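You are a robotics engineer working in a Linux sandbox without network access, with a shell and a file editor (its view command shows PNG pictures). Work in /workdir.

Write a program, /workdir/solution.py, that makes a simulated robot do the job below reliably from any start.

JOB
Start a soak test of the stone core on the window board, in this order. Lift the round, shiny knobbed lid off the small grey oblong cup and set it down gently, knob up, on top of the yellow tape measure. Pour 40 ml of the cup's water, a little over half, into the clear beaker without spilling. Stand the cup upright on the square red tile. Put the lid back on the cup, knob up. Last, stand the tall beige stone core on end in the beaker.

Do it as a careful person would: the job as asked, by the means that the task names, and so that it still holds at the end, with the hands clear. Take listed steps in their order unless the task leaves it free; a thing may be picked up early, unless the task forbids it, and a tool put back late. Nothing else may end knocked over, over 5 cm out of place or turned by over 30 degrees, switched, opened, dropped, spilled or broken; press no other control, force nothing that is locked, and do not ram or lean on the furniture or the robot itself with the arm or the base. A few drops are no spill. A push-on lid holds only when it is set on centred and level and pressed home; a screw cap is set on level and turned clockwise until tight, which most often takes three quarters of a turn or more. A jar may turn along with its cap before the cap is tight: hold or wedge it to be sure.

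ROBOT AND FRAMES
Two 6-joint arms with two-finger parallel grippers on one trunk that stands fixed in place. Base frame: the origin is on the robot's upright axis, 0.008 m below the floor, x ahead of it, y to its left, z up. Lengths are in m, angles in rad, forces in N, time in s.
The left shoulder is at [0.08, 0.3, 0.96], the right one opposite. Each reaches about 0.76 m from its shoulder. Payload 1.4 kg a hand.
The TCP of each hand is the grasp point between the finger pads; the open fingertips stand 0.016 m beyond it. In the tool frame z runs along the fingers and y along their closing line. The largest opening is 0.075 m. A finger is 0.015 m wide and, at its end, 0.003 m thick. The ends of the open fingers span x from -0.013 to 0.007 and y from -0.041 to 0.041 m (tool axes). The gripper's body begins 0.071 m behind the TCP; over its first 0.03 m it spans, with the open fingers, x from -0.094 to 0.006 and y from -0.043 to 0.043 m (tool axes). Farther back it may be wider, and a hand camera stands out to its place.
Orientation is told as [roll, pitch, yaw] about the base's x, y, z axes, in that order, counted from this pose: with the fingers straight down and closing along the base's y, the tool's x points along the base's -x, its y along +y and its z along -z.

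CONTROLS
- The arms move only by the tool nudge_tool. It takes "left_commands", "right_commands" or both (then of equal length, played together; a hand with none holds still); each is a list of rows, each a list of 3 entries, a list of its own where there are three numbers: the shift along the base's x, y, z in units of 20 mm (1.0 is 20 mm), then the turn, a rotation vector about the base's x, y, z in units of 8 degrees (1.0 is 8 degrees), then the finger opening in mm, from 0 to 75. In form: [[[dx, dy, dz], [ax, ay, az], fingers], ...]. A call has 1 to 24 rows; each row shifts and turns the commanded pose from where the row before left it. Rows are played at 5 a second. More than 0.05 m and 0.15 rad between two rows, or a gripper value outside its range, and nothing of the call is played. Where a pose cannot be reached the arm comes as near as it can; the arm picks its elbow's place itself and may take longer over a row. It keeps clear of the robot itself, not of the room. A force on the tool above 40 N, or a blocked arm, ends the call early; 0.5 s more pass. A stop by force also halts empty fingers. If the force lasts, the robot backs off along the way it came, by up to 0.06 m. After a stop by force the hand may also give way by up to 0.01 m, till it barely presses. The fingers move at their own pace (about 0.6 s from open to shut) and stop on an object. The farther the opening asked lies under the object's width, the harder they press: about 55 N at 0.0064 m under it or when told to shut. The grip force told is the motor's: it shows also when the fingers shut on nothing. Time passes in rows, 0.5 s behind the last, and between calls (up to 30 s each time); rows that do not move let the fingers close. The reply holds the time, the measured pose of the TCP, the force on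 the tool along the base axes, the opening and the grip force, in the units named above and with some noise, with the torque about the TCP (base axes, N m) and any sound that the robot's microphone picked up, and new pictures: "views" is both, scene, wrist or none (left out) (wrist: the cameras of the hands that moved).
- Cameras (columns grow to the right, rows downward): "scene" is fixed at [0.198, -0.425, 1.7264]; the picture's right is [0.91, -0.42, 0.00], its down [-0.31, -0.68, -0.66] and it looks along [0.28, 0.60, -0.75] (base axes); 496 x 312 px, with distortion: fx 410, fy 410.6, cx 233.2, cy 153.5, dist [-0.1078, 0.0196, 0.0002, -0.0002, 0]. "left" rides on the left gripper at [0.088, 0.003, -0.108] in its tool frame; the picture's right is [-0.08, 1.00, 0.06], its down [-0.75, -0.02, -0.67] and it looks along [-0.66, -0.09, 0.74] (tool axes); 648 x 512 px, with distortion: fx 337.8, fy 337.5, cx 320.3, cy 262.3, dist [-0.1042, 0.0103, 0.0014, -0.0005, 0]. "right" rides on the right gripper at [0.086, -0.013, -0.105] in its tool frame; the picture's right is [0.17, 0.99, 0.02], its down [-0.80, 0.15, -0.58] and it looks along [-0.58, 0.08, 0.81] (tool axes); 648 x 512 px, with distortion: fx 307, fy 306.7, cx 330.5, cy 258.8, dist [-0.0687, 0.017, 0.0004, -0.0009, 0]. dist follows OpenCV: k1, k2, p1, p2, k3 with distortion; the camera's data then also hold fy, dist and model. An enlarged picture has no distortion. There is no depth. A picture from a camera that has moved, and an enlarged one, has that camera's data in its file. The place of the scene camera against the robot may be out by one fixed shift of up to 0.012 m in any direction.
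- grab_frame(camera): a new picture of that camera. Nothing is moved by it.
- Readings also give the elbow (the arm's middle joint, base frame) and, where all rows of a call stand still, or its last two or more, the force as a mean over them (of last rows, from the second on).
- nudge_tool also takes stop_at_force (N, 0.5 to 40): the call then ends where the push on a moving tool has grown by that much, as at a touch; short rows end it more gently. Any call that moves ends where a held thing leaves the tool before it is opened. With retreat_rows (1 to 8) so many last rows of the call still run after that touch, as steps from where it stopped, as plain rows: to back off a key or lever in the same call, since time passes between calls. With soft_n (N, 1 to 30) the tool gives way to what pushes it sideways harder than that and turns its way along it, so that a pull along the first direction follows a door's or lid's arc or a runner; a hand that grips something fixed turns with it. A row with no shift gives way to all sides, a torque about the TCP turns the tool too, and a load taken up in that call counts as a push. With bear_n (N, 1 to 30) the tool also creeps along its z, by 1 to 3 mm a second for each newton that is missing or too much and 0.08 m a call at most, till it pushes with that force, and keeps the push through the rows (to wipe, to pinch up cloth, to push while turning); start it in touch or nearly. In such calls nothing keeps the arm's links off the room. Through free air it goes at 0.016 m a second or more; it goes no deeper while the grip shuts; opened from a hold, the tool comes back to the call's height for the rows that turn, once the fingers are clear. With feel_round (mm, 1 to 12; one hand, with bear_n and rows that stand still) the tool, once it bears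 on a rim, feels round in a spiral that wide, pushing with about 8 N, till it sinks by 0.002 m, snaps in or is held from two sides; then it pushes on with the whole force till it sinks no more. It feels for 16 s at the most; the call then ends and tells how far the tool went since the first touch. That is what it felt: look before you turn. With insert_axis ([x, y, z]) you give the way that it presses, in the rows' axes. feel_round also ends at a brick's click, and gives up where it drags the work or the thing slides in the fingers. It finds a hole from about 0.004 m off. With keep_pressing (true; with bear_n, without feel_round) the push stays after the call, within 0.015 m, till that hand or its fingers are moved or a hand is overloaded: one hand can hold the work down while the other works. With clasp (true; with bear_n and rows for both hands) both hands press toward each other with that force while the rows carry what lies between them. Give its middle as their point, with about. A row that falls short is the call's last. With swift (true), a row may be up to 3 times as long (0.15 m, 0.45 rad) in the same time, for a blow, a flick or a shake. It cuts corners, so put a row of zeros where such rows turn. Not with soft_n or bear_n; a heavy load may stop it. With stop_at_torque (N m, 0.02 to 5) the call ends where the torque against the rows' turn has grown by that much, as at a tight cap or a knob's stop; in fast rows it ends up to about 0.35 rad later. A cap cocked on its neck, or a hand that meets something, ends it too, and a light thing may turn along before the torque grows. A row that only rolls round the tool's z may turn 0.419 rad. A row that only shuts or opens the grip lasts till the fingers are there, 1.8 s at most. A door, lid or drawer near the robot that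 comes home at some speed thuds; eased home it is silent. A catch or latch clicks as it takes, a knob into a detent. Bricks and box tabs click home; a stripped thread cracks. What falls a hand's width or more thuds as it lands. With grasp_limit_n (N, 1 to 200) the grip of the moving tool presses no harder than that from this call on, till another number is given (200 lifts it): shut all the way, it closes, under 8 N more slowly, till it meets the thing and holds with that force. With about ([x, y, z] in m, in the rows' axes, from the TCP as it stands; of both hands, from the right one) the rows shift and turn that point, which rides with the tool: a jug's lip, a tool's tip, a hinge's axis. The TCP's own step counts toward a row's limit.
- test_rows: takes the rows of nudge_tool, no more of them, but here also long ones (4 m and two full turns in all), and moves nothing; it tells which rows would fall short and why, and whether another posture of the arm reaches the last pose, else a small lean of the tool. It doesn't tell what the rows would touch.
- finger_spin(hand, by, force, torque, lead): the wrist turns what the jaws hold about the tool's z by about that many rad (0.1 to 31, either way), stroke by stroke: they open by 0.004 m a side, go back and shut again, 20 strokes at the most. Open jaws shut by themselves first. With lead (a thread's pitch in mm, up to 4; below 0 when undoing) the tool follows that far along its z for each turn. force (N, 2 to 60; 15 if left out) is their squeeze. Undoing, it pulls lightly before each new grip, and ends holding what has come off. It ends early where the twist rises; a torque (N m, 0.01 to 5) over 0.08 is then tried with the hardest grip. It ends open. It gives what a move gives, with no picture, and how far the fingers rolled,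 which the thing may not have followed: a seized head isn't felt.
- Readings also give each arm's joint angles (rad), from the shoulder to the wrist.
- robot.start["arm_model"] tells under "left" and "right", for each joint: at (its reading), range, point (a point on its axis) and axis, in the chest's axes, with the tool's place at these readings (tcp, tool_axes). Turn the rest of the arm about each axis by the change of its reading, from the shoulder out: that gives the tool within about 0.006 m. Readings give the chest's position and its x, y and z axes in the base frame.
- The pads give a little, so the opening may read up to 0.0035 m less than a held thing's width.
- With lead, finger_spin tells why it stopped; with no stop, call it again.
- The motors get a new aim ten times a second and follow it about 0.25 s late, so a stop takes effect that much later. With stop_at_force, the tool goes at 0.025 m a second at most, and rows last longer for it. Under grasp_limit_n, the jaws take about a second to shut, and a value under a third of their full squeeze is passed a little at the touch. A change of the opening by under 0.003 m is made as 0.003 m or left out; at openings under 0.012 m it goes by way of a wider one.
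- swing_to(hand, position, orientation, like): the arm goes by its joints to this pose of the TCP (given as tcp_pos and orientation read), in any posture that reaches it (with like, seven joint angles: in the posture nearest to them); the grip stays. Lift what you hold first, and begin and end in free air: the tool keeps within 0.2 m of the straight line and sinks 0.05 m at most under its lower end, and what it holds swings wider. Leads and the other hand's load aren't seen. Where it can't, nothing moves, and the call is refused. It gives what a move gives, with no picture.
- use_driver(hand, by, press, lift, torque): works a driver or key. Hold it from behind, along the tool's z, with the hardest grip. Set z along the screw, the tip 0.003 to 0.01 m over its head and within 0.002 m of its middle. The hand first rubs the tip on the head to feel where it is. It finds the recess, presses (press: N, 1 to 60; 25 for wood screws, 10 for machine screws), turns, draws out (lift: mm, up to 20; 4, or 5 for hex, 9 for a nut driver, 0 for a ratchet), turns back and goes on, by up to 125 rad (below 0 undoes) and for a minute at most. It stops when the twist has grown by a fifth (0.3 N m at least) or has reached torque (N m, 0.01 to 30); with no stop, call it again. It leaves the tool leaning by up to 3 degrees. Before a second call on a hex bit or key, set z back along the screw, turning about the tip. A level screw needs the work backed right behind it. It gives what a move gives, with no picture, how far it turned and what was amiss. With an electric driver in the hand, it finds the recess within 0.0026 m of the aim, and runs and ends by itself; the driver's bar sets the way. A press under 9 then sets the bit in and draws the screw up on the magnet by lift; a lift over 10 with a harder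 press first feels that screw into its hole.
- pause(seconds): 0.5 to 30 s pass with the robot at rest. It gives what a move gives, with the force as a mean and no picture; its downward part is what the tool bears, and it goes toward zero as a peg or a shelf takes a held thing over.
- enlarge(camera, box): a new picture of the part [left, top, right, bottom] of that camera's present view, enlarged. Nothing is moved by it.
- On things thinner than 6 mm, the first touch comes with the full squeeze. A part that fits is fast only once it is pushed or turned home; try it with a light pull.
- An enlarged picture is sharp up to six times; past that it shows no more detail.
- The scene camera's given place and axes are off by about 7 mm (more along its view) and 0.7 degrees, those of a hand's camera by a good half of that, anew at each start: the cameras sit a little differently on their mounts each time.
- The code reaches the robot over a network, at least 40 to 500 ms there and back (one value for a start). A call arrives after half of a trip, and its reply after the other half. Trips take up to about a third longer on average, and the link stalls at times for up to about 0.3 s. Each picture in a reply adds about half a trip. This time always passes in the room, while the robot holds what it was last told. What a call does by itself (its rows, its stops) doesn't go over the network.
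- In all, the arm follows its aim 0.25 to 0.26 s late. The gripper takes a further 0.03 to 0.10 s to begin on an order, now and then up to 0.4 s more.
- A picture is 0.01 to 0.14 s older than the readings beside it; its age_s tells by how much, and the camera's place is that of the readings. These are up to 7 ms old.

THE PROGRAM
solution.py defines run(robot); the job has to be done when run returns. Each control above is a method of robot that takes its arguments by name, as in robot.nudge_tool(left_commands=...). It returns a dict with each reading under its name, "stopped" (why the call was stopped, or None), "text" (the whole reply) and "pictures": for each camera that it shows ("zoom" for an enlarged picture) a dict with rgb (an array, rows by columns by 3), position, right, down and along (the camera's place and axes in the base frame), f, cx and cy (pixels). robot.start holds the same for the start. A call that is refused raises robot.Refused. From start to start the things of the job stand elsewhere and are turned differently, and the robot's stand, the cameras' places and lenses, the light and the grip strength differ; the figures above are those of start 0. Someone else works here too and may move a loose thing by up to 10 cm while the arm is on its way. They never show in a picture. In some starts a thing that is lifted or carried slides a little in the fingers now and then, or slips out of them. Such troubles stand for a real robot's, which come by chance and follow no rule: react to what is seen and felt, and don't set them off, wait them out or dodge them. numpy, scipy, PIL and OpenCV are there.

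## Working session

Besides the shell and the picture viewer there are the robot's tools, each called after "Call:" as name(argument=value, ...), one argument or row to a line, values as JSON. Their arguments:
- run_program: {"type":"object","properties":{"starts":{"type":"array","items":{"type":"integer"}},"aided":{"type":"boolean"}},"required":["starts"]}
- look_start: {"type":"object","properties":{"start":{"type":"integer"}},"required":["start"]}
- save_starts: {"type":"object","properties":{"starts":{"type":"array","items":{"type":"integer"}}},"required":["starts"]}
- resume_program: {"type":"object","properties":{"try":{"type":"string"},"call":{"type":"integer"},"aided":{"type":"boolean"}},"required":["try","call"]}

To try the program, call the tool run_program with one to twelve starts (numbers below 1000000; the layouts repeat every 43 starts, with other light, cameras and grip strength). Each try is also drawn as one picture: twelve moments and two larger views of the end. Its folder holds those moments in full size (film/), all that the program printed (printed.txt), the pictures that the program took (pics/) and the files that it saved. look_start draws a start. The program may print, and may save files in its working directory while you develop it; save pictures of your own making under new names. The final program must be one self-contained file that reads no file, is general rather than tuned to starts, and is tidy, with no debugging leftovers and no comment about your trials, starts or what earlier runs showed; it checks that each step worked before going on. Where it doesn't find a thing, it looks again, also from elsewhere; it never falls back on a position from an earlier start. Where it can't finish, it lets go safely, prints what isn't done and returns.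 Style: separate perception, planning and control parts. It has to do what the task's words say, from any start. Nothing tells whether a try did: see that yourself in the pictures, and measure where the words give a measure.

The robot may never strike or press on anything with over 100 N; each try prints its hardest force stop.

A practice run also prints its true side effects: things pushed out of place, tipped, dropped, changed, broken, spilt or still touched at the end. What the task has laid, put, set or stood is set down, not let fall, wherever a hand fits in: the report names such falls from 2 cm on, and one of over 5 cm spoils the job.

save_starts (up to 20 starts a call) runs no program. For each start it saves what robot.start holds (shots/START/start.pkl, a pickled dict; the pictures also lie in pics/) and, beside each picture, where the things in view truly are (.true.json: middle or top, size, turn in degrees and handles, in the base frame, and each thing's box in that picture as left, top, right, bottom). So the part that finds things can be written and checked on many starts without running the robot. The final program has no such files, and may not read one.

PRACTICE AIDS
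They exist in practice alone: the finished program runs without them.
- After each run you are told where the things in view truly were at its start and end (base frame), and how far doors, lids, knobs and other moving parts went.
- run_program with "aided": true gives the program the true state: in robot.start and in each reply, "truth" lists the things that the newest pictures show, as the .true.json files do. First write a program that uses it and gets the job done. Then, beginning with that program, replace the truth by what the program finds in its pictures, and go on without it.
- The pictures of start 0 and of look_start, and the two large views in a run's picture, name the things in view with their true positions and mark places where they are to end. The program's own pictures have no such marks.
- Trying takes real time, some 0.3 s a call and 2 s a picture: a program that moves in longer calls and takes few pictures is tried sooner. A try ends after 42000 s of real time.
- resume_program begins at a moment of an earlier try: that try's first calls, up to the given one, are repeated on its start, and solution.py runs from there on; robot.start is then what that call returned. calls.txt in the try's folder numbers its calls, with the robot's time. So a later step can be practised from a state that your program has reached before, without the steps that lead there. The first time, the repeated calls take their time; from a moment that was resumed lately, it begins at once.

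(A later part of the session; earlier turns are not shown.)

```bash
cd /workdir && cat src/00_head* src/10_geometry* src/20_robot* src/25_things*
```

```text
"""Start a soak test: lid aside, 40 ml into the beaker, cup on the tile, lid back, core in.

The parts, in order: geometry, models of the robot and the things, perception, planning,
control, and the job itself. Lengths are in m, angles in rad, poses are 4 x 4 matrices.
"""
from contextlib import contextmanager, suppress
from copy import copy
from dataclasses import dataclass, field, replace
from functools import cached_property, lru_cache, partial
from itertools import combinations, product, zip_longest

import cv2
import numpy as np
from numpy.linalg import inv, norm
from scipy.optimize import brentq
from scipy.signal import find_peaks
from scipy.spatial import ConvexHull
from scipy.spatial.transform import Rotation

DEG = np.pi / 180
ML = 1e-6
DOSE = 40 * ML
UP = np.array([0.0, 0.0, 1.0])


class Trouble(Exception):
    """A step did not work."""


class BadGrip(Trouble):
    """A hand can't do its task with the grip that it has."""


class NoPlan(Trouble):
    """As things seem to stand, no hand can do a task."""


class NoOutlook(Trouble):
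    """A hand can't go where its camera would show a thing."""
# ======================================================================================
# Geometry
# ======================================================================================

def turn(vector):
    """The rotation matrices of rotation vectors."""
    vector = np.asarray(vector, float)
    matrices = Rotation.from_rotvec(vector.reshape(-1, 3)).as_matrix()
    return matrices.reshape(vector.shape[:-1] + (3, 3))


def turn_of(matrix):
    """The rotation vectors of rotation matrices."""
    return Rotation.from_matrix(matrix).as_rotvec()


def about(axis, angle):
    """Rotations about the x (0), y (1) or z (2) axis."""
    angle = np.asarray(angle, float)
    i, j = (axis + 1) % 3, (axis + 2) % 3
    matrix = np.zeros(angle.shape + (3, 3))
    matrix[..., axis, axis] = 1
    matrix[..., i, i] = matrix[..., j, j] = np.cos(angle)
    matrix[..., j, i] = np.sin(angle)
    matrix[..., i, j] = -matrix[..., j, i]
    return matrix


def pose(position=(0, 0, 0), rotation=np.eye(3)):
    """Poses from positions and rotations."""
    position = np.asarray(position, float)
    result = np.zeros(np.broadcast_shapes(position.shape[:-1], rotation.shape[:-2]) + (4, 4))
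    result[..., :3, :3], result[..., :3, 3], result[..., 3, 3] = rotation, position, 1
    return result


def apply(frame, points):
    """Points of a frame (or of each of many frames) in the frame's parent."""
    points = np.asarray(points, float)
    if points.ndim == 1:
        return frame[..., :3, :3] @ points + frame[..., :3, 3]
    return points @ np.swapaxes(frame[..., :3, :3], -1, -2) + frame[..., None, :3, 3]


def shifted(frame, shift):
    """Poses moved along the parent's axes."""
    return pose(frame[..., :3, 3] + shift, frame[..., :3, :3])


def swung(frame, centre, angle):
    """A pose, turned about the upright axis through a centre."""
    return pose(centre, about(2, angle)) @ shifted(frame, -centre)


def nudged(frame, step):
    """A pose shifted by step[:3] and turned on the spot by step[3:], in the parent's axes."""
    return pose(frame[:3, 3] + step[..., :3], turn(step[..., 3:]) @ frame[:3, :3])


def step_between(first, second):
    """The steps that nudge the first poses into the second ones."""
    rotation = second[..., :3, :3] @ np.swapaxes(first[..., :3, :3], -1, -2)
    return np.concatenate([(second - first)[..., :3, 3], turn_of(rotation)], -1)


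def line(*stations, count=12):
    """Poses along straight lines through the stations."""
    shares = np.linspace(0, 1, count)[:, None]
    return np.vstack([nudged(first, shares * step_between(first, second))
                      for first, second in zip(stations, stations[1:])])


def arc(first, second, centre, count=24):
    """Poses from the first to the second that swing round an upright axis through the centre."""
    swings = np.linspace(*(bearing(end[:3, 3] - centre) for end in (first, second)), count)
    frames = pose(centre, about(2, swings))
    return frames @ line(inv(frames[0]) @ first, inv(frames[-1]) @ second, count=count)


def lean(frame):
    """The angle between a frame's z axis and the vertical."""
    return np.arccos(np.clip(frame[..., 2, 2], -1, 1))


def bearing(vector):
    """The compass angle of vectors in the level plane."""
    return np.arctan2(vector[..., 1], vector[..., 0])


def grid(*axes):
    """All combinations of the values, as one flat array for each argument."""
    return [values.ravel() for values in np.meshgrid(*axes, indexing="ij")]


def box(xs, ys, zs):
    """The corners of a box."""
    return np.array(list(product(xs, ys, zs)), float)


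def skin(corners, spacing):
    """Points spread over the edges of the corners' convex hull."""
    ends = corners[ConvexHull(corners).simplices]
    points = np.linspace(ends, np.roll(ends, 1, 1), 12).reshape(-1, 3)
    return points[np.unique(np.round(points / spacing), axis=0, return_index=True)[1]]


class Solid:
    """The convex hull of some points, as an obstacle to hands and to sight."""

    def __init__(self, points):
        planes = ConvexHull(points).equations
        planes = planes[np.unique(planes.round(3), axis=0, return_index=True)[1]]
        self.normals = planes[:, :3].astype(np.float32)
        self.offsets = planes[:, 3:].astype(np.float32)
        self.bounds = points.min(0), points.max(0)

    def _heights(self, points):
        return self.normals @ points.reshape(-1, 3).astype(np.float32).T + self.offsets

    def distance(self, points, far=0.04):
        """How far points lie outside at least, up to a limit; negative inside."""
        near = ((points > self.bounds[0] - far) & (points < self.bounds[1] + far)).all(-1)
        result = np.full(near.shape, far)
        result[near] = np.minimum(self._heights(points[near]).max(0), far)
        return result

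    def hides(self, eye, points):
        """Whether the solid lies between the eye and each of the points."""
        near, far = self._heights(np.broadcast_to(eye, points.shape)), self._heights(points)
        crossing = near / np.where(near == far, 1e-9, near - far)
        enters = np.where(near >= far, crossing, 0).max(0, initial=0)
        leaves = np.where(near < far, crossing, 1).min(0, initial=1)
        return (enters < leaves).reshape(points.shape[:-1])
# ======================================================================================
# Model of the robot
# ======================================================================================

JOINTS = [0, 1, 3, 4, 5, 6]
FINGERS_DOWN = np.diag([-1.0, 1.0, -1.0])
WIDE_OPEN = 0.075

# One finger in the tool frame, with y counted outward from its pad.
FINGER = np.array([
    [0.007, 0, 0.016], [0.007, 0.004, 0.016], [-0.008, 0, 0.016], [-0.008, 0.004, 0.016],
    [0.007, 0, -0.071], [0.007, 0.025, -0.071], [0.007, 0.025, -0.053],
    [-0.088, 0, -0.071], [-0.088, 0.025, -0.071]])
PALM = box((-0.094, 0.006), (-0.047, 0.047), (-0.102, -0.071))
MOTOR = box((-0.074, -0.014), (-0.03, 0.03), (-0.16, -0.1))
CAMERA = box((-0.014, 0, 0.014), (-0.014, 0.014), (-0.03, -0.015, 0))
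ARM_RADIUS = 0.04
# The outer end of the swivel's motor, from the swivel: x along its axis, y along the wrist's.
KNUCKLE = box([-0.1], (-0.03, 0.03), (-0.035, 0.035))
DECK = box((-0.3, 0.16), (-0.45, 0.45), (0, 0.9))
# The room that the left arm takes up at rest.
AT_REST = np.r_[box((-0.06, 0.04), (0.2, 0.3), (0.9, 1.35)),
                box((0.15, 0.3), (0.39, 0.53), (0.9, 1.35))]
# The edges of a finger that the hand's camera sees, as chains of points.
FINGER_EDGES = [[[0.0061, 0.0009, 0.0147], [0.0056, 0.0029, 0.015], [0.0061, 0.0075, -0.0128],
                 [0.0066, 0.0237, -0.0531]],
                [[-0.0171, 0.0002, 0.0029], [-0.0511, 0.0025, -0.0347]]]


def aimed(pitch, heading, roll=0.0):
    """Tool rotations: the fingers swung up from straight down toward a heading, and rolled."""
    return about(2, heading) @ about(1, -np.asarray(pitch)) @ FINGERS_DOWN @ about(2, roll)


def both_fingers(points, opening):
    """Points of one finger, on each of the two fingers."""
    return [(np.asarray(points) + [0, opening / 2, 0]) * [1, side, 1] for side in (1, -1)]


@lru_cache(16)
def hand_solids(opening):
    """The hand's parts in the tool frame."""
    return [Solid(part) for part in both_fingers(FINGER, opening) + [PALM, MOTOR]]


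@dataclass
class Posture:
    """What an arm's motors tell at one moment, its load (kg), and the way each joint last went."""
    tool: np.ndarray
    joints: np.ndarray
    opening: float = WIDE_OPEN
    load: float = 0.0
    way: np.ndarray = field(default_factory=lambda: np.zeros(6))


class Linkage:
    """The kinematics of one arm. Joint angles are counted alike for both arms."""

    MASSES = np.array([1.4, 1.0, 0.85, 0.6])

    def __init__(self, start, side):
        model = start["arm_model"][side]
        mirror = -1 if side == "left" else 1
        ranges = np.array(model["range"])[JOINTS].T - [0, 0, 0, 0, np.pi / 2, 0]
        self.limits = np.sort(ranges * [mirror, 1, 1, 1, mirror, mirror], axis=0)
        foot, shoulder, elbow, wrist, swivel, roll = np.array(model["point"])[JOINTS]
        axes, tcp = np.array(model["tool_axes"]), np.array(model["tcp"])
        self.base = np.r_[foot[:2], shoulder[2]] + start["chest position"]
        self.tilt = np.eye(3)
        self.offset = norm((shoulder - foot)[:2])
        self.upper, self.fore = norm(elbow - shoulder), norm(wrist - elbow)
        self.straight = model["at"][3] - np.arccos(
            (elbow - shoulder) @ (wrist - elbow) / self.upper / self.fore)
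        self.neck = norm(np.cross(swivel - wrist, model["axis"][5]))
        self.swivel = np.array([axes[0] @ (roll - tcp), 0, axes[2] @ (swivel - tcp)])

    def forward(self, joints):
        """The tool's pose, the places of shoulder, elbow, wrist and swivel, the joints' axes."""
        q = np.moveaxis(joints, -1, 0)
        yaw = self.tilt @ about(2, q[0])
        neck = yaw @ about(1, q[1] + q[2] + q[3])
        tool = neck @ about(0, q[4]) @ about(2, q[5])
        shoulder = self.base + self.offset * yaw[..., 0]
        elbow = shoulder + self.upper * (yaw @ about(1, q[1]))[..., 2]
        wrist = elbow + self.fore * (yaw @ about(1, q[1] + q[2] - self.straight))[..., 2]
        swivel = wrist + self.neck * neck[..., 2]
        axes = [yaw[..., 2], yaw[..., 1], yaw[..., 1], yaw[..., 1], neck[..., 0], tool[..., 2]]
        return (pose(swivel - tool @ self.swivel, tool),
                np.stack([shoulder, elbow, wrist, swivel], -2), np.stack(axes, -2))

    def inverse(self, tool):
        """Joint angles for tool poses, and the angle left to the nearest limit or full stretch."""
        swivel = (apply(tool, self.swivel) - self.base) @ self.tilt
        yaw = bearing(swivel)
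        local = about(2, -yaw) @ self.tilt.T @ tool[..., :3, :3]
        neck = np.arctan2(local[..., 0, 2], local[..., 2, 2]) % (2 * np.pi)
        out = norm(swivel[..., :2], axis=-1) - self.offset - self.neck * np.sin(neck)
        up = swivel[..., 2] - self.neck * np.cos(neck)
        cosine = (out**2 + up**2 - self.upper**2 - self.fore**2) / (2 * self.upper * self.fore)
        bend = np.arccos(np.clip(cosine, -1, 1))
        shoulder = np.arctan2(out, up) - np.arctan2(
            self.fore * np.sin(bend), self.upper + self.fore * np.cos(bend))
        elbow = bend + self.straight
        joints = np.stack([yaw, shoulder, elbow, neck - shoulder - elbow,
                           -np.arcsin(np.clip(local[..., 1, 2], -1, 1)),
                           np.arctan2(local[..., 1, 0], local[..., 1, 1])], -1)
        spare = np.minimum(joints - self.limits[0], self.limits[1] - joints)
        spare[..., 4] -= 0.2
        return joints, np.minimum(spare.min(-1), (bend - 0.3) / 2 - np.maximum(cosine - 1, 0))

    def torques(self, joints, load, masses=MASSES):
        """The torque of gravity on each joint, from the links' masses and a load (kg)."""
        tool, places, axes = self.forward(joints)
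        shoulder, elbow, wrist, swivel = np.moveaxis(places, -2, 0)
        centres = np.stack([(shoulder + elbow) / 2, (elbow + wrist) / 2, swivel,
                            apply(tool, PALM.mean(0)), tool[..., :3, 3]], -2)
        pivots = np.array([0, 0, 1, 2, 3, 3])
        borne = 9.81 * np.r_[masses, load] * (np.arange(5) >= pivots[:, None])
        levers = borne @ centres - borne.sum(1)[:, None] * places[..., pivots, :]
        return (np.cross(levers, -UP) * axes).sum(-1)


class ArmErrors:
    """How an arm and its camera truly stand against their readings.

    The values: six joint offsets, a shift and a tilt of the arm's base, and the step that
    corrects the camera's place in the tool frame.
    """

    OFFSETS, SHIFT, TILT, MOUNT = slice(0, 6), slice(6, 9), slice(9, 11), slice(11, 17)
    SPREAD = np.array([0.01] * 3 + [0.05] * 3 + [0.008] * 3 + [0.003, 0.02]
                      + [0.0005] * 3 + [0.005] * 3)
    DRIFT = np.array([0.0004] * 3 + [0.001] * 3 + [0] * 11)
    # The gears' give (rad for each N m), and their play toward gravity and against the last move.
    GIVE = np.array([0, 0.00065, 0.0012, 0.0046, 0.0046, 0.0046])
    PLAY = np.array([0, 0, 0, 0, 0.0028, 0])
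    BACKLASH = np.array([0.0024, 0, 0, 0, 0.0006, 0.0006])

    def __init__(self, linkage):
        self.nominal = linkage
        self.values, self.covariance = np.zeros(len(self.SPREAD)), np.diag(self.SPREAD**2)

    @property
    def linkage(self):
        """The arm's kinematics, from where its base truly stands."""
        linkage = copy(self.nominal)
        linkage.base = linkage.base + self.values[self.SHIFT]
        linkage.tilt = turn([*self.values[self.TILT], 0])
        linkage.limits = np.clip(linkage.limits + self.values[self.OFFSETS], *linkage.limits)
        return linkage

    def offsets(self, joints, load, way):
        """The true joint angles less their readings."""
        torques = self.nominal.torques(joints, load)
        return (self.values[self.OFFSETS] + self.GIVE * torques
                + self.PLAY * np.tanh(torques / 0.05) - self.BACKLASH * way)

    def true_tool(self, posture):
        """Where the tool truly is."""
        offsets = self.offsets(posture.joints, posture.load, posture.way)
        return self.linkage.forward(posture.joints + offsets)[0]

    def correct(self, camera, posture):
        """The true poses of the hand's camera and of the tool."""
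        tool, mount = self.true_tool(posture), inv(posture.tool) @ camera
        return tool @ nudged(np.eye(4), self.values[self.MOUNT]) @ mount, tool
# ======================================================================================
# Models of the things
# ======================================================================================

def ring(height, half_length, half_width=None, radius=None, count=40):
    """A level circle, or a level oblong with round corners."""
    half_width, radius = half_width or half_length, radius or half_length
    angles = (np.arange(count) + 0.5) * 2 * np.pi / count
    outward = np.c_[np.cos(angles), np.sin(angles)]
    corners = np.sign(outward) * [half_length - radius, half_width - radius]
    return np.c_[corners + radius * outward / np.cos(np.pi / count), np.full(count, height)]


def edge_points(edges, spacing):
    """Points, tangents and shades along groups of straight edges, each (begins, ends, shade).

    The shade is 1 if an edge is lighter on its right, -1 if on its left, 0 if that isn't known.
    """
    begins, ends = (np.vstack([group[k] for group in edges]) for k in (0, 1))
    shades = np.concatenate([np.full(len(group[0]), group[2]) for group in edges])
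    lengths = norm(ends - begins, axis=1)
    run = np.cumsum(lengths)
    places = np.arange(spacing / 2, lengths.sum(), spacing)
    edge = np.searchsorted(run, places)
    tangents = (ends - begins)[edge] / lengths[edge, None]
    return ends[edge] - (run[edge] - places)[:, None] * tangents, tangents, shades[edge]


class Shape:
    """A thing's form, with the origin in the middle of its foot and x along its length.

    Each convex part is a stack of rings (mm). Lines are rings that show from above besides the
    parts' contours, each with its shade: 1 if it is lighter outside. Marks are the rings that
    the thing is first spotted by. The bulk is the room that it takes, if more than its parts.
    """

    def __init__(self, parts, lines, marks, bulk=None, size=1.0):
        self.parts, self.lines, self.marks, self.bulk, self.size = parts, lines, marks, bulk, size
        self.meshes = [self.rings(part) for part in parts]
        self.hulls = [self.rings(part, 12).reshape(-1, 3) for part in bulk or parts]
        self.corners = np.vstack(self.hulls)
        self.skin = skin(self.corners, 0.03)
        self.height = self.corners[:, 2].max()
        self.round = len(marks[0]) == 2

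    def rings(self, rows, count=40):
        return np.array([ring(*np.multiply(row, self.size / 1000), count=count) for row in rows])

    def scaled(self, size):
        return Shape(self.parts, self.lines, self.marks, self.bulk, size)

    def outline(self, eye):
        """Points, tangents and shades of the edges that show from the eye."""
        edges = [(*pair, 0) for mesh in self.meshes for pair in self._contour(mesh, eye)]
        edges += [(line, np.roll(line, -1, 0), shade)
                  for line, shade in zip(self.rings(self.lines), self.lines.values())
                  if eye[2] > line[0, 2]]
        return edge_points(edges, 0.0025)

    @staticmethod
    def _contour(mesh, eye):
        beside = np.roll(mesh, -1, 1)
        normals = np.cross((beside - mesh)[1:], np.diff(mesh, axis=0))
        facing = (normals * (eye - mesh[1:])).sum(-1) > 0
        bands = np.vstack([eye[2] < mesh[0, :, 2], facing, eye[2] > mesh[-1, :, 2]])
        level, rising = bands[1:] != bands[:-1], facing != np.roll(facing, 1, 1)
        return (mesh[level], beside[level]), (mesh[:-1][rising], mesh[1:][rising])


LID = Shape([[(0.3, 33.7), (4, 34), (6.5, 28), (8.5, 6)], [(9, 4), (17, 4)],
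             [(17.4, 5), (19.5, 9.4), (25, 9.4), (27, 6)]], {(4.2, 33.7): -1}, [(4, 34)])
KNOB = Shape(LID.parts[1:], {}, LID.marks)
CUP = Shape([[(0, 39.3, 19.3, 5), (1.5, 42.7, 22.7, 8.3), (5, 44.2, 24.2, 9.8),
              (73.8, 50, 30, 11), (75, 49.2, 29.2, 10.2)]],
            {(74.7, 47.5, 27.5, 8.5): 1}, [(75, 48.7, 28.7, 10)])
BEAKER = Shape([[(0, 37.4), (89.5, 41)]],
               {(89.5, 37.5): 1, (89.5, 41): -1, (2.6, 35.1): -1}, [(89.5, 39.2), (2.6, 35.1)])
CORE = Shape([[(0, 27), (2.7, 27.7), (142.5, 27.7), (145, 25.2)]], {}, [(143, 27.3)])
TILE = Shape([[(0, 75, 75, 3), (17, 75, 75, 3), (19.5, 73, 73, 3)]], {}, [(18, 74.5, 74.5, 3)])
TAPE = Shape([[(21.2, 26, 17.1, 4.7), (25.6, 34.6, 25.7, 12.2), (34.3, 38, 29.1, 15.9),
               (39.3, 38, 29.1, 15.9), (48, 34.6, 25.7, 12.2), (52.5, 26, 17.1, 4.7)]],
             {(53.6, 13.7, 13.7, 1): 0}, [(53.6, 13.7, 13.7, 1), (42, 37.5, 28.7, 14)],
             [[(0, 30, 22, 6), (9, 39, 30, 15), (39.3, 38, 29.1, 15.9), (48, 34.6, 25.7, 12.2),
               (52, 26, 17.1, 4.7)]], 1.04)
SEARCHED = Shape([[(0, 80), (90, 80)]], {}, [(0, 80)])
BEAKER_FLOOR = 0.003


@dataclass(eq=False)
class Thing:
    """A thing of the job. While it is missing, its pose is where it was last seen.

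    It counts as seen where its outline has the least support. Its mass is in kg. Its poor eyes
    are the camera places from which it didn't show well.
    """
    name: str
    shape: Shape
    least: float
    mass: float = 0.0
    pose: np.ndarray = field(default_factory=pose)
    missing: bool = True
    poor_eyes: list = field(default_factory=list)

    @property
    def foot(self):
        return self.pose[:3, 3]

    @property
    def top(self):
        return apply(self.pose, self.shape.height * UP)

    @property
    def middle(self):
        return (self.foot + self.top) / 2

    @contextmanager
    def supposed(self, frame):
        """Let it stand elsewhere for a while, in thought."""
        self.pose, real = frame, self.pose
        try:
            yield
        finally:
            self.pose = real

    def solids(self, frame=None):
        """Its parts, where it stands or at another pose."""
        return [Solid(apply(self.pose if frame is None else frame, hull))
                for hull in self.shape.hulls]


class Hollow:
    """The inside of the cup, in the cup's frame."""

    FLOOR, RIM, SLOPE = 0.003, 0.075, 0.084

    def __init__(self):
        self.rim = self.waterline(self.RIM)
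        self.mouth = Solid(np.r_[self.rim - 0.01 * UP, self.rim + 0.01 * UP])

    def waterline(self, level):
        inward = (self.RIM - level) * self.SLOPE
        return ring(level, 0.0475 - inward, 0.0275 - inward, 0.0085 - inward / 5)

    def volume(self, level, up=UP):
        """The volume under a level, which is counted along the direction that is up."""
        rings = np.array([self.waterline(self.FLOOR), self.rim])
        begins, ends = np.r_[rings, rings], np.r_[rings[::-1], np.roll(rings, 1, 1)]
        first, second = begins @ up - level, ends @ up - level
        cut = first * second < 0
        shares = first[cut] / (first - second)[cut]
        wet = np.r_[rings[rings @ up < level], begins[cut] + shares[:, None] * (ends - begins)[cut]]
        return ConvexHull(wet, qhull_options="QJ").volume if len(wet) else 0.0

    def tilt_for(self, volume, side, head):
        """The tilt toward a side at which so much water stands that high over the lip."""
        def surplus(tilt):
            up = (about(1, tilt) @ about(2, -side))[2]
            return volume - self.volume((self.rim @ up).min() + head, up)

        return brentq(surplus, 25 * DEG, 88 * DEG, xtol=1e-4)

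    def shows(self, eye, points):
        """Whether points in it show through its mouth."""
        rise = np.maximum(eye[..., 2:], self.RIM + 1e-3) - points[..., 2:]
        crossings = points + (eye - points) * (self.RIM - points[..., 2:]) / rise
        return self.mouth.distance(crossings) < -0.002


HOLLOW = Hollow()
```

```bash
cd /workdir && cat src/30_views* src/35_board*
```

```text
# ======================================================================================
# Perception: pictures, and fitting outlines to their edges
# ======================================================================================

class Lens:
    """A camera's projection."""

    def __init__(self, picture):
        self.focal = np.array([picture["f"], picture.get("fy", picture["f"])], float)
        self.centre = np.array([picture["cx"], picture["cy"]], float) - 0.5
        self.bend = [float(k) for k in picture.get("dist", np.zeros(4))[:4]]
        self.size = np.array(picture["rgb"].shape[1::-1])

    def _distort(self, flat):
        k1, k2, p1, p2 = self.bend
        x, y = flat[..., 0], flat[..., 1]
        r = x * x + y * y
        gain = 1 + r * (k1 + k2 * r)
        return np.stack([x * gain + 2 * p1 * x * y + p2 * (r + 2 * x * x),
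                         y * gain + p1 * (r + 2 * y * y) + 2 * p2 * x * y], -1)

    def pixels(self, points):
        """Pixels of points in the camera's frame; what lies behind falls outside the picture."""
        depth = np.maximum(points[..., 2], 0.5 * np.hypot(points[..., 0], points[..., 1]) + 1e-9)
        flat = self._distort(points[..., :2] / depth[..., None])
        return np.where((depth > points[..., 2])[..., None], -1e3, flat * self.focal + self.centre)

    def rays(self, pixels):
        """The lines of sight through pixels, in the camera's frame."""
        flat = seen = (pixels - self.centre) / self.focal
        for _ in range(10 if any(self.bend) else 0):
            flat = np.clip(flat + seen - self._distort(flat), -2, 2)
        return np.concatenate([flat, np.ones_like(flat[..., :1])], -1)

    def frames(self, pixels, border=3):
        """Whether pixels lie in the picture."""
        return ((pixels >= border) & (pixels < self.size - border)).all(-1)


def camera_pose(picture):
    """The camera's pose as a picture's data give it."""
    axes = np.column_stack([picture["right"], picture["down"], picture["along"]])
    return pose(picture["position"], Rotation.from_matrix(axes).as_matrix())


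class View:
    """A picture from a hand's camera, with what is known of that hand."""

    def __init__(self, picture, errors, posture):
        self.rgb = picture["rgb"]
        self.lens = Lens(picture)
        self.given = camera_pose(picture)
        self.errors, self.posture = errors, posture
        self.place()

    def place(self):
        """Work out the true poses of the camera and its tool from the errors known by now."""
        self.pose, self.tool = self.errors.correct(self.given, self.posture)

    def carried_to(self, tool):
        """The view, as if its tool had this pose."""
        view = copy(self)
        view.pose, view.tool = tool @ inv(self.tool) @ self.pose, tool
        return view

    @property
    def eye(self):
        return self.pose[:3, 3]

    def scale(self, point):
        """Pixels to the metre at a point."""
        return self.lens.focal[0] / norm(point - self.eye)

    @cached_property
    def tones(self):
        """The picture's smoothed logarithm, in which contrasts don't depend on the light."""
        return cv2.GaussianBlur(np.log(self.rgb.astype(np.float32) + 20), (0, 0), 0.7)

    def normals(self, points, tangents):
        """The directions in the picture that lie across edges, to their left."""
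        along = self.project(points + 1e-4 * tangents) - self.project(points)
        return along[..., ::-1] * [1, -1] / (norm(along, axis=-1, keepdims=True) + 1e-12)

    def project(self, points):
        return self.lens.pixels((points - self.eye) @ self.pose[:3, :3])

    def cast(self, rays, height):
        """Where lines of sight meet a level plane."""
        rays = rays @ self.pose[:3, :3].T
        return self.eye + rays * ((self.eye[2] - height) / np.maximum(-rays[..., 2:], 1e-3))

    def sees(self, points, screens=()):
        """Whether points show in the picture, hidden neither by the hand nor by the screens."""
        seen, into_tool = self.lens.frames(self.project(points)), inv(self.tool)
        for solid in screens:
            seen[seen] = ~solid.hides(self.eye, points[seen])
        for solid in hand_solids(round(self.posture.opening, 3)):
            seen[seen] = ~solid.hides(apply(into_tool, self.eye), apply(into_tool, points[seen]))
        return seen


def sample(image, pixels):
    """An image's values at a two-dimensional array of pixels."""
    return cv2.remap(image, pixels.astype(np.float32), None, cv2.INTER_LINEAR,
                     borderMode=cv2.BORDER_REPLICATE)


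class EdgeProbe:
    """The picture's edges that lie across an expected outline, near each of its points."""

    STEP = 0.5

    def __init__(self, view, outline, reach):
        points, tangents, shades = outline
        self.view, self.points = view, points
        self.pixels = view.project(points)
        self.normals = view.normals(points, tangents)
        along = self.normals[:, ::-1] * [1, -1]
        offsets = np.arange(-reach - 1, reach + 1.01, self.STEP)
        spots = self.pixels[:, None] + offsets[:, None] * self.normals[:, None]
        left, middle, right = (sample(view.tones, spots + shift * along[:, None])
                               for shift in (-1.5, 0, 1.5))
        change = np.gradient((left + middle + right) / 3, self.STEP, axis=1)
        across = norm(change, axis=2) * (change.sum(2) * shades[:, None] <= 0)
        askew = norm(right - left, axis=2) / 3
        before, here, after = across[:, :-2], across[:, 1:-1], across[:, 2:]
        peak = (here > before) & (here >= after)
        fine = 0.5 * (after - before) / np.maximum(2 * here - before - after, 1e-9)
        self.offsets = offsets[1:-1] + self.STEP * np.where(peak, fine, 0)
        self.weights = peak * here**2 / (here**2 + 0.03**2 + (3 * askew[:, 1:-1])**2)

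    def nearest(self, expected, width):
        """For each point, the offset of the edges near the expected one, and their weight."""
        weights = self.weights * np.exp(-0.5 * ((self.offsets - expected[:, None]) / width)**2)
        total = weights.sum(1)
        return (weights * self.offsets).sum(1) / (total + 1e-9), total

    def slopes(self, centre, freedoms):
        """How far each point moves across the outline (pixels) with each freedom."""
        moves = freedoms[:, None, :3] + np.cross(freedoms[:, None, 3:], self.points - centre)
        moved = self.view.project(self.points + 1e-3 * moves) - self.pixels
        return (moved * self.normals).sum(-1).T / 1e-3


@dataclass
class Fit:
    """A fitted pose, with three measures from 0 to 1.

    shown: the share of the outline in view. score: how clear and near the edges are along it.
    support: the share of it that has an edge, in the direction where that is least.
    """
    pose: np.ndarray
    shown: float = 0.0
    score: float = 0.0
    support: float = 0.0

    @property
    def merit(self):
        return self.score * self.support

    @classmethod
    def judged(cls, frame, shown, weights, normals):
        borne = normals[weights > 0.15]
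        shares = np.linalg.solve(normals.T @ normals + 0.5 * np.eye(2), borne.T @ borne)
        support = np.linalg.eigvals(shares).real.min()
        return cls(frame, shown, np.minimum(weights, 1).mean(), support)


def doubled(normals):
    """Directions as vectors of twice their angle, which are the same for both ways."""
    x, y = normals[..., 0], normals[..., 1]
    return np.stack([x * x - y * y, 2 * x * y], -1)


def grain(tones, blur):
    """The doubled direction across the edge at each pixel; nearly 1 long where it is clear."""
    tones = cv2.GaussianBlur(tones, (0, 0), blur)
    x, y = (cv2.Scharr(tones, -1, 1 - k, k, scale=blur / 32) for k in (0, 1))
    xx, yy, xy = (cv2.transform(a * b, np.ones((1, 3))) for a, b in ((x, x), (y, y), (x, y)))
    strength = xx + yy + 0.02**2
    return cv2.GaussianBlur(cv2.merge([(xx - yy) / strength, 2 * xy / strength]), (0, 0), blur)


class OutlineFitter:
    """Moves a frame until its outline lies on the edges in some views.

    outline(eye) gives points and tangents in the frame. Each row of freedoms is a step that the
    frame may take, as long as it is likely to be. Screens hide parts of it; None hides nothing.
    """

    def __init__(self, outline, views, freedoms, screens=()):
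        self.outline, self.views, self.freedoms, self.screens = outline, views, freedoms, screens

    def fit(self, frame):
        """The best pose as far from the given one as the freedoms let it be."""
        return max(self.refine(frame), self.refine(self._search(frame)), key=lambda fit: fit.score)

    def _sightings(self, frame):
        for view in self.views:
            points, tangents, shades = self.outline(apply(inv(frame), view.eye))
            points, tangents = apply(frame, points), tangents @ frame[:3, :3].T
            seen = (view.lens.frames(view.project(points)) if self.screens is None
                    else view.sees(points, self.screens))
            if seen.sum() >= 10:
                yield view, (points[seen], tangents[seen], shades[seen]), seen.mean()

    def _search(self, frame):
        """Try many poses, widely at first and then around the best."""
        random, best = np.random.default_rng(0), np.zeros(len(self.freedoms))
        reach = norm(self.freedoms[:, :3], axis=1).max()
        for spread in (1.0, 0.3):
            tries = best + spread * random.standard_normal((400, len(best)))
            moves = nudged(frame, tries @ self.freedoms) @ inv(frame)
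            scores = -0.2 * (tries**2).sum(1)
            for view, (points, tangents, _), _ in self._sightings(frame):
                points, tangents = points[::2], tangents[::2]
                blur = max(0.8, spread * reach * view.scale(frame[:3, 3]) / 7)
                pixels = np.clip(view.project(apply(moves, points)), 0, view.lens.size - 1)
                (left, top), (right, bottom) = np.int32([pixels.min((0, 1)), pixels.max((0, 1))])
                found = sample(grain(view.tones[top:bottom + 2, left:right + 2], blur),
                               pixels - [left, top])
                scores += (found * doubled(view.normals(points, tangents))).sum((1, 2))
            best = tries[scores.argmax()]
        return nudged(frame, best @ self.freedoms)

    def refine(self, frame):
        """Draw each point of the outline to the edges next to it, by least squares."""
        fit, taken = Fit(frame), np.zeros(len(self.freedoms))
        for widths in ((2.5, 2.5, 2, 2, 1.5), (1.5, 1.2, 1, 1, 1)):
            sightings = list(self._sightings(frame))
            if not sightings:
                return fit
            probes = [EdgeProbe(view, outline, 6) for view, outline, _ in sightings]
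            slopes = [probe.slopes(frame[:3, 3], self.freedoms) for probe in probes]
            step = np.zeros(len(taken))
            for width in widths:
                matrix, vector, found = np.eye(len(taken)), -taken, []
                for probe, slope in zip(probes, slopes):
                    offsets, weights = probe.nearest(slope @ step, width)
                    found.append(weights)
                    weights = weights / (weights + 0.3)
                    matrix = matrix + slope.T @ (slope * weights[:, None])
                    vector = vector + slope.T @ (offsets * weights)
                step = np.linalg.solve(matrix, vector)
            frame, taken = nudged(frame, step @ self.freedoms), taken + step
            fit = Fit.judged(frame, max(shown for _, _, shown in sightings), np.concatenate(found),
                             np.vstack([probe.normals for probe in probes]))
        return fit
# ======================================================================================
# Perception: the board's pattern as the measure for cameras and arms
# ======================================================================================

class Chart:
    """A raster of a level plane in front of the robot: columns along x, rows along y."""

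    CORNER, EXTENT = np.array([0.22, -0.45]), np.array([0.64, 1.12])

    def __init__(self, step):
        self.step = step
        self.size = tuple(np.round(self.EXTENT / step).astype(int).tolist())

    def places(self, cells, height):
        """The points at (column, row) pairs."""
        return np.insert(self.CORNER + (cells + 0.5) * self.step, 2, height, axis=-1)

    def cells(self, points):
        """The (column, row) pairs of points."""
        return (points[..., :2] - self.CORNER) / self.step - 0.5

    def plane(self, height):
        """The points of all cells."""
        return self.places(np.dstack(np.meshgrid(*map(np.arange, self.size))), height)

    def draw(self, view, image, height, screens=()):
        """An image of a view as it looks from above on a plane, and where the plane shows."""
        points = Chart(0.008).plane(height)
        steep = view.eye[2] - height > 0.2 * norm(points - view.eye, axis=-1)
        seen = np.float32(steep & view.sees(points, screens))
        pixels = cv2.resize(np.float32(view.project(points)), self.size)
        return sample(image, pixels), cv2.resize(seen, self.size) > 0.999


FINE, COARSE = Chart(0.001), Chart(0.002)


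def overhead_grain(views, height, doubt=0.5):
    """The views' mean grain on a level plane: only edges that lie in it stay sharp.

    The doubt weakens it where few views show the plane; where none does, it is zero.
    """
    total, count = 0, doubt
    for view in views:
        tones, seen = COARSE.draw(view, view.tones, height)
        seen = cv2.erode(np.float32(seen), None)[..., None]
        total, count = total + grain(tones, 0.8) * seen, count + seen
    return total / count


class Pattern:
    """The fine pattern of the board from above, and where it is known."""

    HALF = 10

    def __init__(self, image, known):
        self.image, self.known = image, known

    @classmethod
    def of(cls, view, height, screens=()):
        tones, seen = FINE.draw(view, view.tones.mean(2), height, screens)
        fine = cv2.GaussianBlur(tones, (0, 0), 1) - cv2.GaussianBlur(tones, (0, 0), 4)
        return cls(np.uint8(np.clip(128 + 400 * fine, 0, 255)), seen)

    def match(self, other, reach):
        """Cells of this pattern, and the cells at most reach away where the other shows them."""
        size = 2 * self.HALF + 1
        shared = cv2.erode(np.uint8(self.known & other.known), np.ones((size, size)), borderValue=0)
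        stride = max(10, int(np.sqrt(shared.sum() / 400)))
        padded = cv2.copyMakeBorder(other.image, *[reach] * 4, cv2.BORDER_REPLICATE)
        pairs = []
        for y, x in np.argwhere(shared[::stride, ::stride]) * stride - self.HALF:
            peak = self._peak(cv2.matchTemplate(
                padded[y:y + size + 2 * reach, x:x + size + 2 * reach],
                self.image[y:y + size, x:x + size], cv2.TM_CCOEFF_NORMED))
            if peak is not None:
                pairs.append([[x, y], peak + [x, y] - reach])
        pairs = np.reshape(pairs, (-1, 2, 2)) + self.HALF
        if len(pairs) >= 15:
            agree = cv2.findHomography(pairs[:, 0], pairs[:, 1], cv2.RANSAC, 1.2)[1]
            pairs = pairs[agree.ravel() > 0]
        return (pairs[:, 0], pairs[:, 1]) if len(pairs) >= 15 else None

    @staticmethod
    def _peak(scores):
        _, best, _, (x, y) = cv2.minMaxLoc(scores)
        if best < 0.65 or min(x, y) == 0 or max(x, y) == len(scores) - 1:
            return None
        (a, b, c), (d, e, f), (g, h, i) = scores[y - 1:y + 2, x - 1:x + 2].tolist()
        skew = (c + g - a - i) / 4
        curvature = np.array([[2 * e - d - f, skew], [skew, 2 * e - b - h]])
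        least, most = np.linalg.eigvalsh(curvature)
        if least < max(0.01, 0.08 * most):
            return None
        return [x, y] + np.linalg.solve(curvature, [(f - d) / 2, (h - b) / 2])

    def agrees(self, other):
        """Where both patterns show the same."""
        first, second = (np.float32(pattern.image) - 128 for pattern in (self, other))
        both, one, two = (cv2.blur(a * b, (17, 17))
                          for a, b in ((first, second), (first, first), (second, second)))
        return self.known & other.known & (both > 0.35 * (one + two) + 7)


def estimate(values, covariance, misfit, rounds):
    """Update values and their covariance so that the misfits (rows of two) become small."""
    root, taken = np.linalg.cholesky(covariance), np.zeros(len(values))
    for _ in range(rounds):
        now = values + root @ taken
        errors = misfit(now)
        slopes = np.array([(misfit(now + 1e-3 * step) - errors).ravel() / 1e-3 for step in root.T])
        sizes = norm(errors, axis=1)
        weighted = slopes * np.repeat(1 / (1 + (sizes / np.median(sizes) / 3)**2), 2)
        matrix = np.eye(len(values)) + weighted @ slopes.T
        taken = taken - np.linalg.solve(matrix, taken + weighted @ errors.ravel())
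    return values + root @ taken, root @ inv(matrix) @ root.T


def calibrate_mount(views):
    """Find how a hand's camera sits, from the fingers that all its views show alike."""
    view = views[0].carried_to(np.eye(4))
    view.rgb = sum(np.float32(each.rgb) for each in views) / len(views)
    opening = view.posture.opening
    chains = [chain for edges in FINGER_EDGES for chain in both_fingers(edges, opening)]
    outline = edge_points([(chain[:-1], chain[1:], 0) for chain in chains], 0.0015)
    fit = OutlineFitter(lambda eye: outline, [view], np.eye(6) * 0.004, None).fit(np.eye(4))
    if fit.score < 0.4:
        raise Trouble("the hand's camera doesn't show its fingers")
    mount = inv(fit.pose) @ nudged(np.eye(4), view.errors.values[ArmErrors.MOUNT])
    view.errors.values[ArmErrors.MOUNT] = step_between(np.eye(4), mount)


# From the front edge of the board to the dust sheet before the window.
BOARD_DEPTH = 0.266


class Board:
    """The board's height, pattern and extent, from views of one hand, whose errors come with it."""

    def __init__(self, views, height):
        self.height = height
        errors = views[0].errors
        prior = np.r_[errors.values, height], np.diag(np.r_[errors.SPREAD, 0.04]**2)
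        self._adopt(views, prior[0])
        for reach, apart in ((36, 2), (6, len(views))):
            links = self._links(views, reach, apart)
            if len(links) < 4:
                raise Trouble("the window board isn't in sight")
            values, covariance = estimate(*prior, partial(self._misfit, views, links), 5)
            self._adopt(views, values)
            errors.covariance = covariance[:-1, :-1]
        self.frame = self._corner(views)
        self.pattern = self._mosaic(views)

    def _adopt(self, views, values):
        views[0].errors.values, self.height = values[:-1], values[-1]
        for view in views:
            view.place()

    def _links(self, views, reach, apart):
        """Pairs of views, with rays of the first and pixels of the second to the same spots."""
        patterns, links = [Pattern.of(view, self.height) for view in views], []
        for i, j in combinations(range(len(views)), 2):
            cells = patterns[i].match(patterns[j], reach) if j - i <= apart else None
            if cells:
                first, second = (view.project(FINE.places(spots, self.height))
                                 for view, spots in zip((views[i], views[j]), cells))
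                links.append((views[i], views[i].lens.rays(first), views[j], second))
        return links

    def _misfit(self, views, links, values):
        self._adopt(views, values)
        return np.vstack([second.project(first.cast(rays, self.height)) - pixels
                          for first, rays, second, pixels in links]) / 3

    def _corner(self, views):
        """A frame at the right end of the board's front edge, with y along that edge."""
        edges = overhead_grain(views, self.height)
        xs, ys = np.arange(0.2, 0.65, 0.002), np.arange(-0.5, 0.5, 0.004)
        lines = np.dstack(np.meshgrid(xs, ys, self.height))

        def strengths(rotation):
            found = sample(edges, COARSE.cells(lines @ rotation.T)) @ doubled(rotation[:, 0])
            return cv2.blur(found, (3, 1)).sum(0)

        rotation = max(about(2, np.arange(-15, 15, 0.3) * DEG),
                       key=lambda each: strengths(each).max())
        front = lines[ys < 0, strengths(rotation).argmax()] @ rotation.T
        found = sample(overhead_grain(views, self.height, 0.001), COARSE.cells(front[None]))[0]
        # The edge begins behind a stretch that is in view and shows none.
        evidence = np.cumsum((found @ doubled(rotation[:, 0]) - 0.8) * found.any(1))
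        stretch = 15
        end = stretch + (2 * evidence[stretch:] - evidence[:-stretch]).argmin()
        return pose(front[end], rotation)

    def covers(self, points, border=0.0):
        """Whether points lie over the board."""
        x, y, _ = np.moveaxis(apply(inv(self.frame), points), -1, 0)
        return (x > border) & (x < BOARD_DEPTH - border) & (y > 0.4 * x + border)

    def _mosaic(self, views):
        """Blend the views where they agree: there the board lies bare."""
        patterns = [Pattern.of(view, self.height) for view in views]
        votes = np.zeros((len(views), *FINE.size[::-1]), np.uint8)
        for i, j in combinations(range(len(views)), 2):
            votes[[i, j]] += patterns[i].agrees(patterns[j])
        total = votes.sum(0, dtype=np.float32)
        image = sum(np.float32(pattern.image) * count for pattern, count in zip(patterns, votes))
        return Pattern(np.uint8((image + 0.128) / (total + 0.001)),
                       (total >= 2) & self.covers(FINE.plane(self.height)))

    def align(self, view, screens, reach=10):
        """Correct the errors of a view's camera by the part of the board that it shows."""
        view.place()
        cells = self.pattern.match(Pattern.of(view, self.height, screens), reach)
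        if cells is None:
            return False
        spots, seeming = (FINE.places(each, self.height) for each in cells)
        pixels, errors = view.project(seeming), view.errors

        def misfit(values):
            errors.values = values
            view.place()
            return (view.project(spots) - pixels) / 2

        errors.values, errors.covariance = estimate(
            errors.values, errors.covariance + np.diag(errors.DRIFT**2), misfit, 3)
        view.place()
        return True
```

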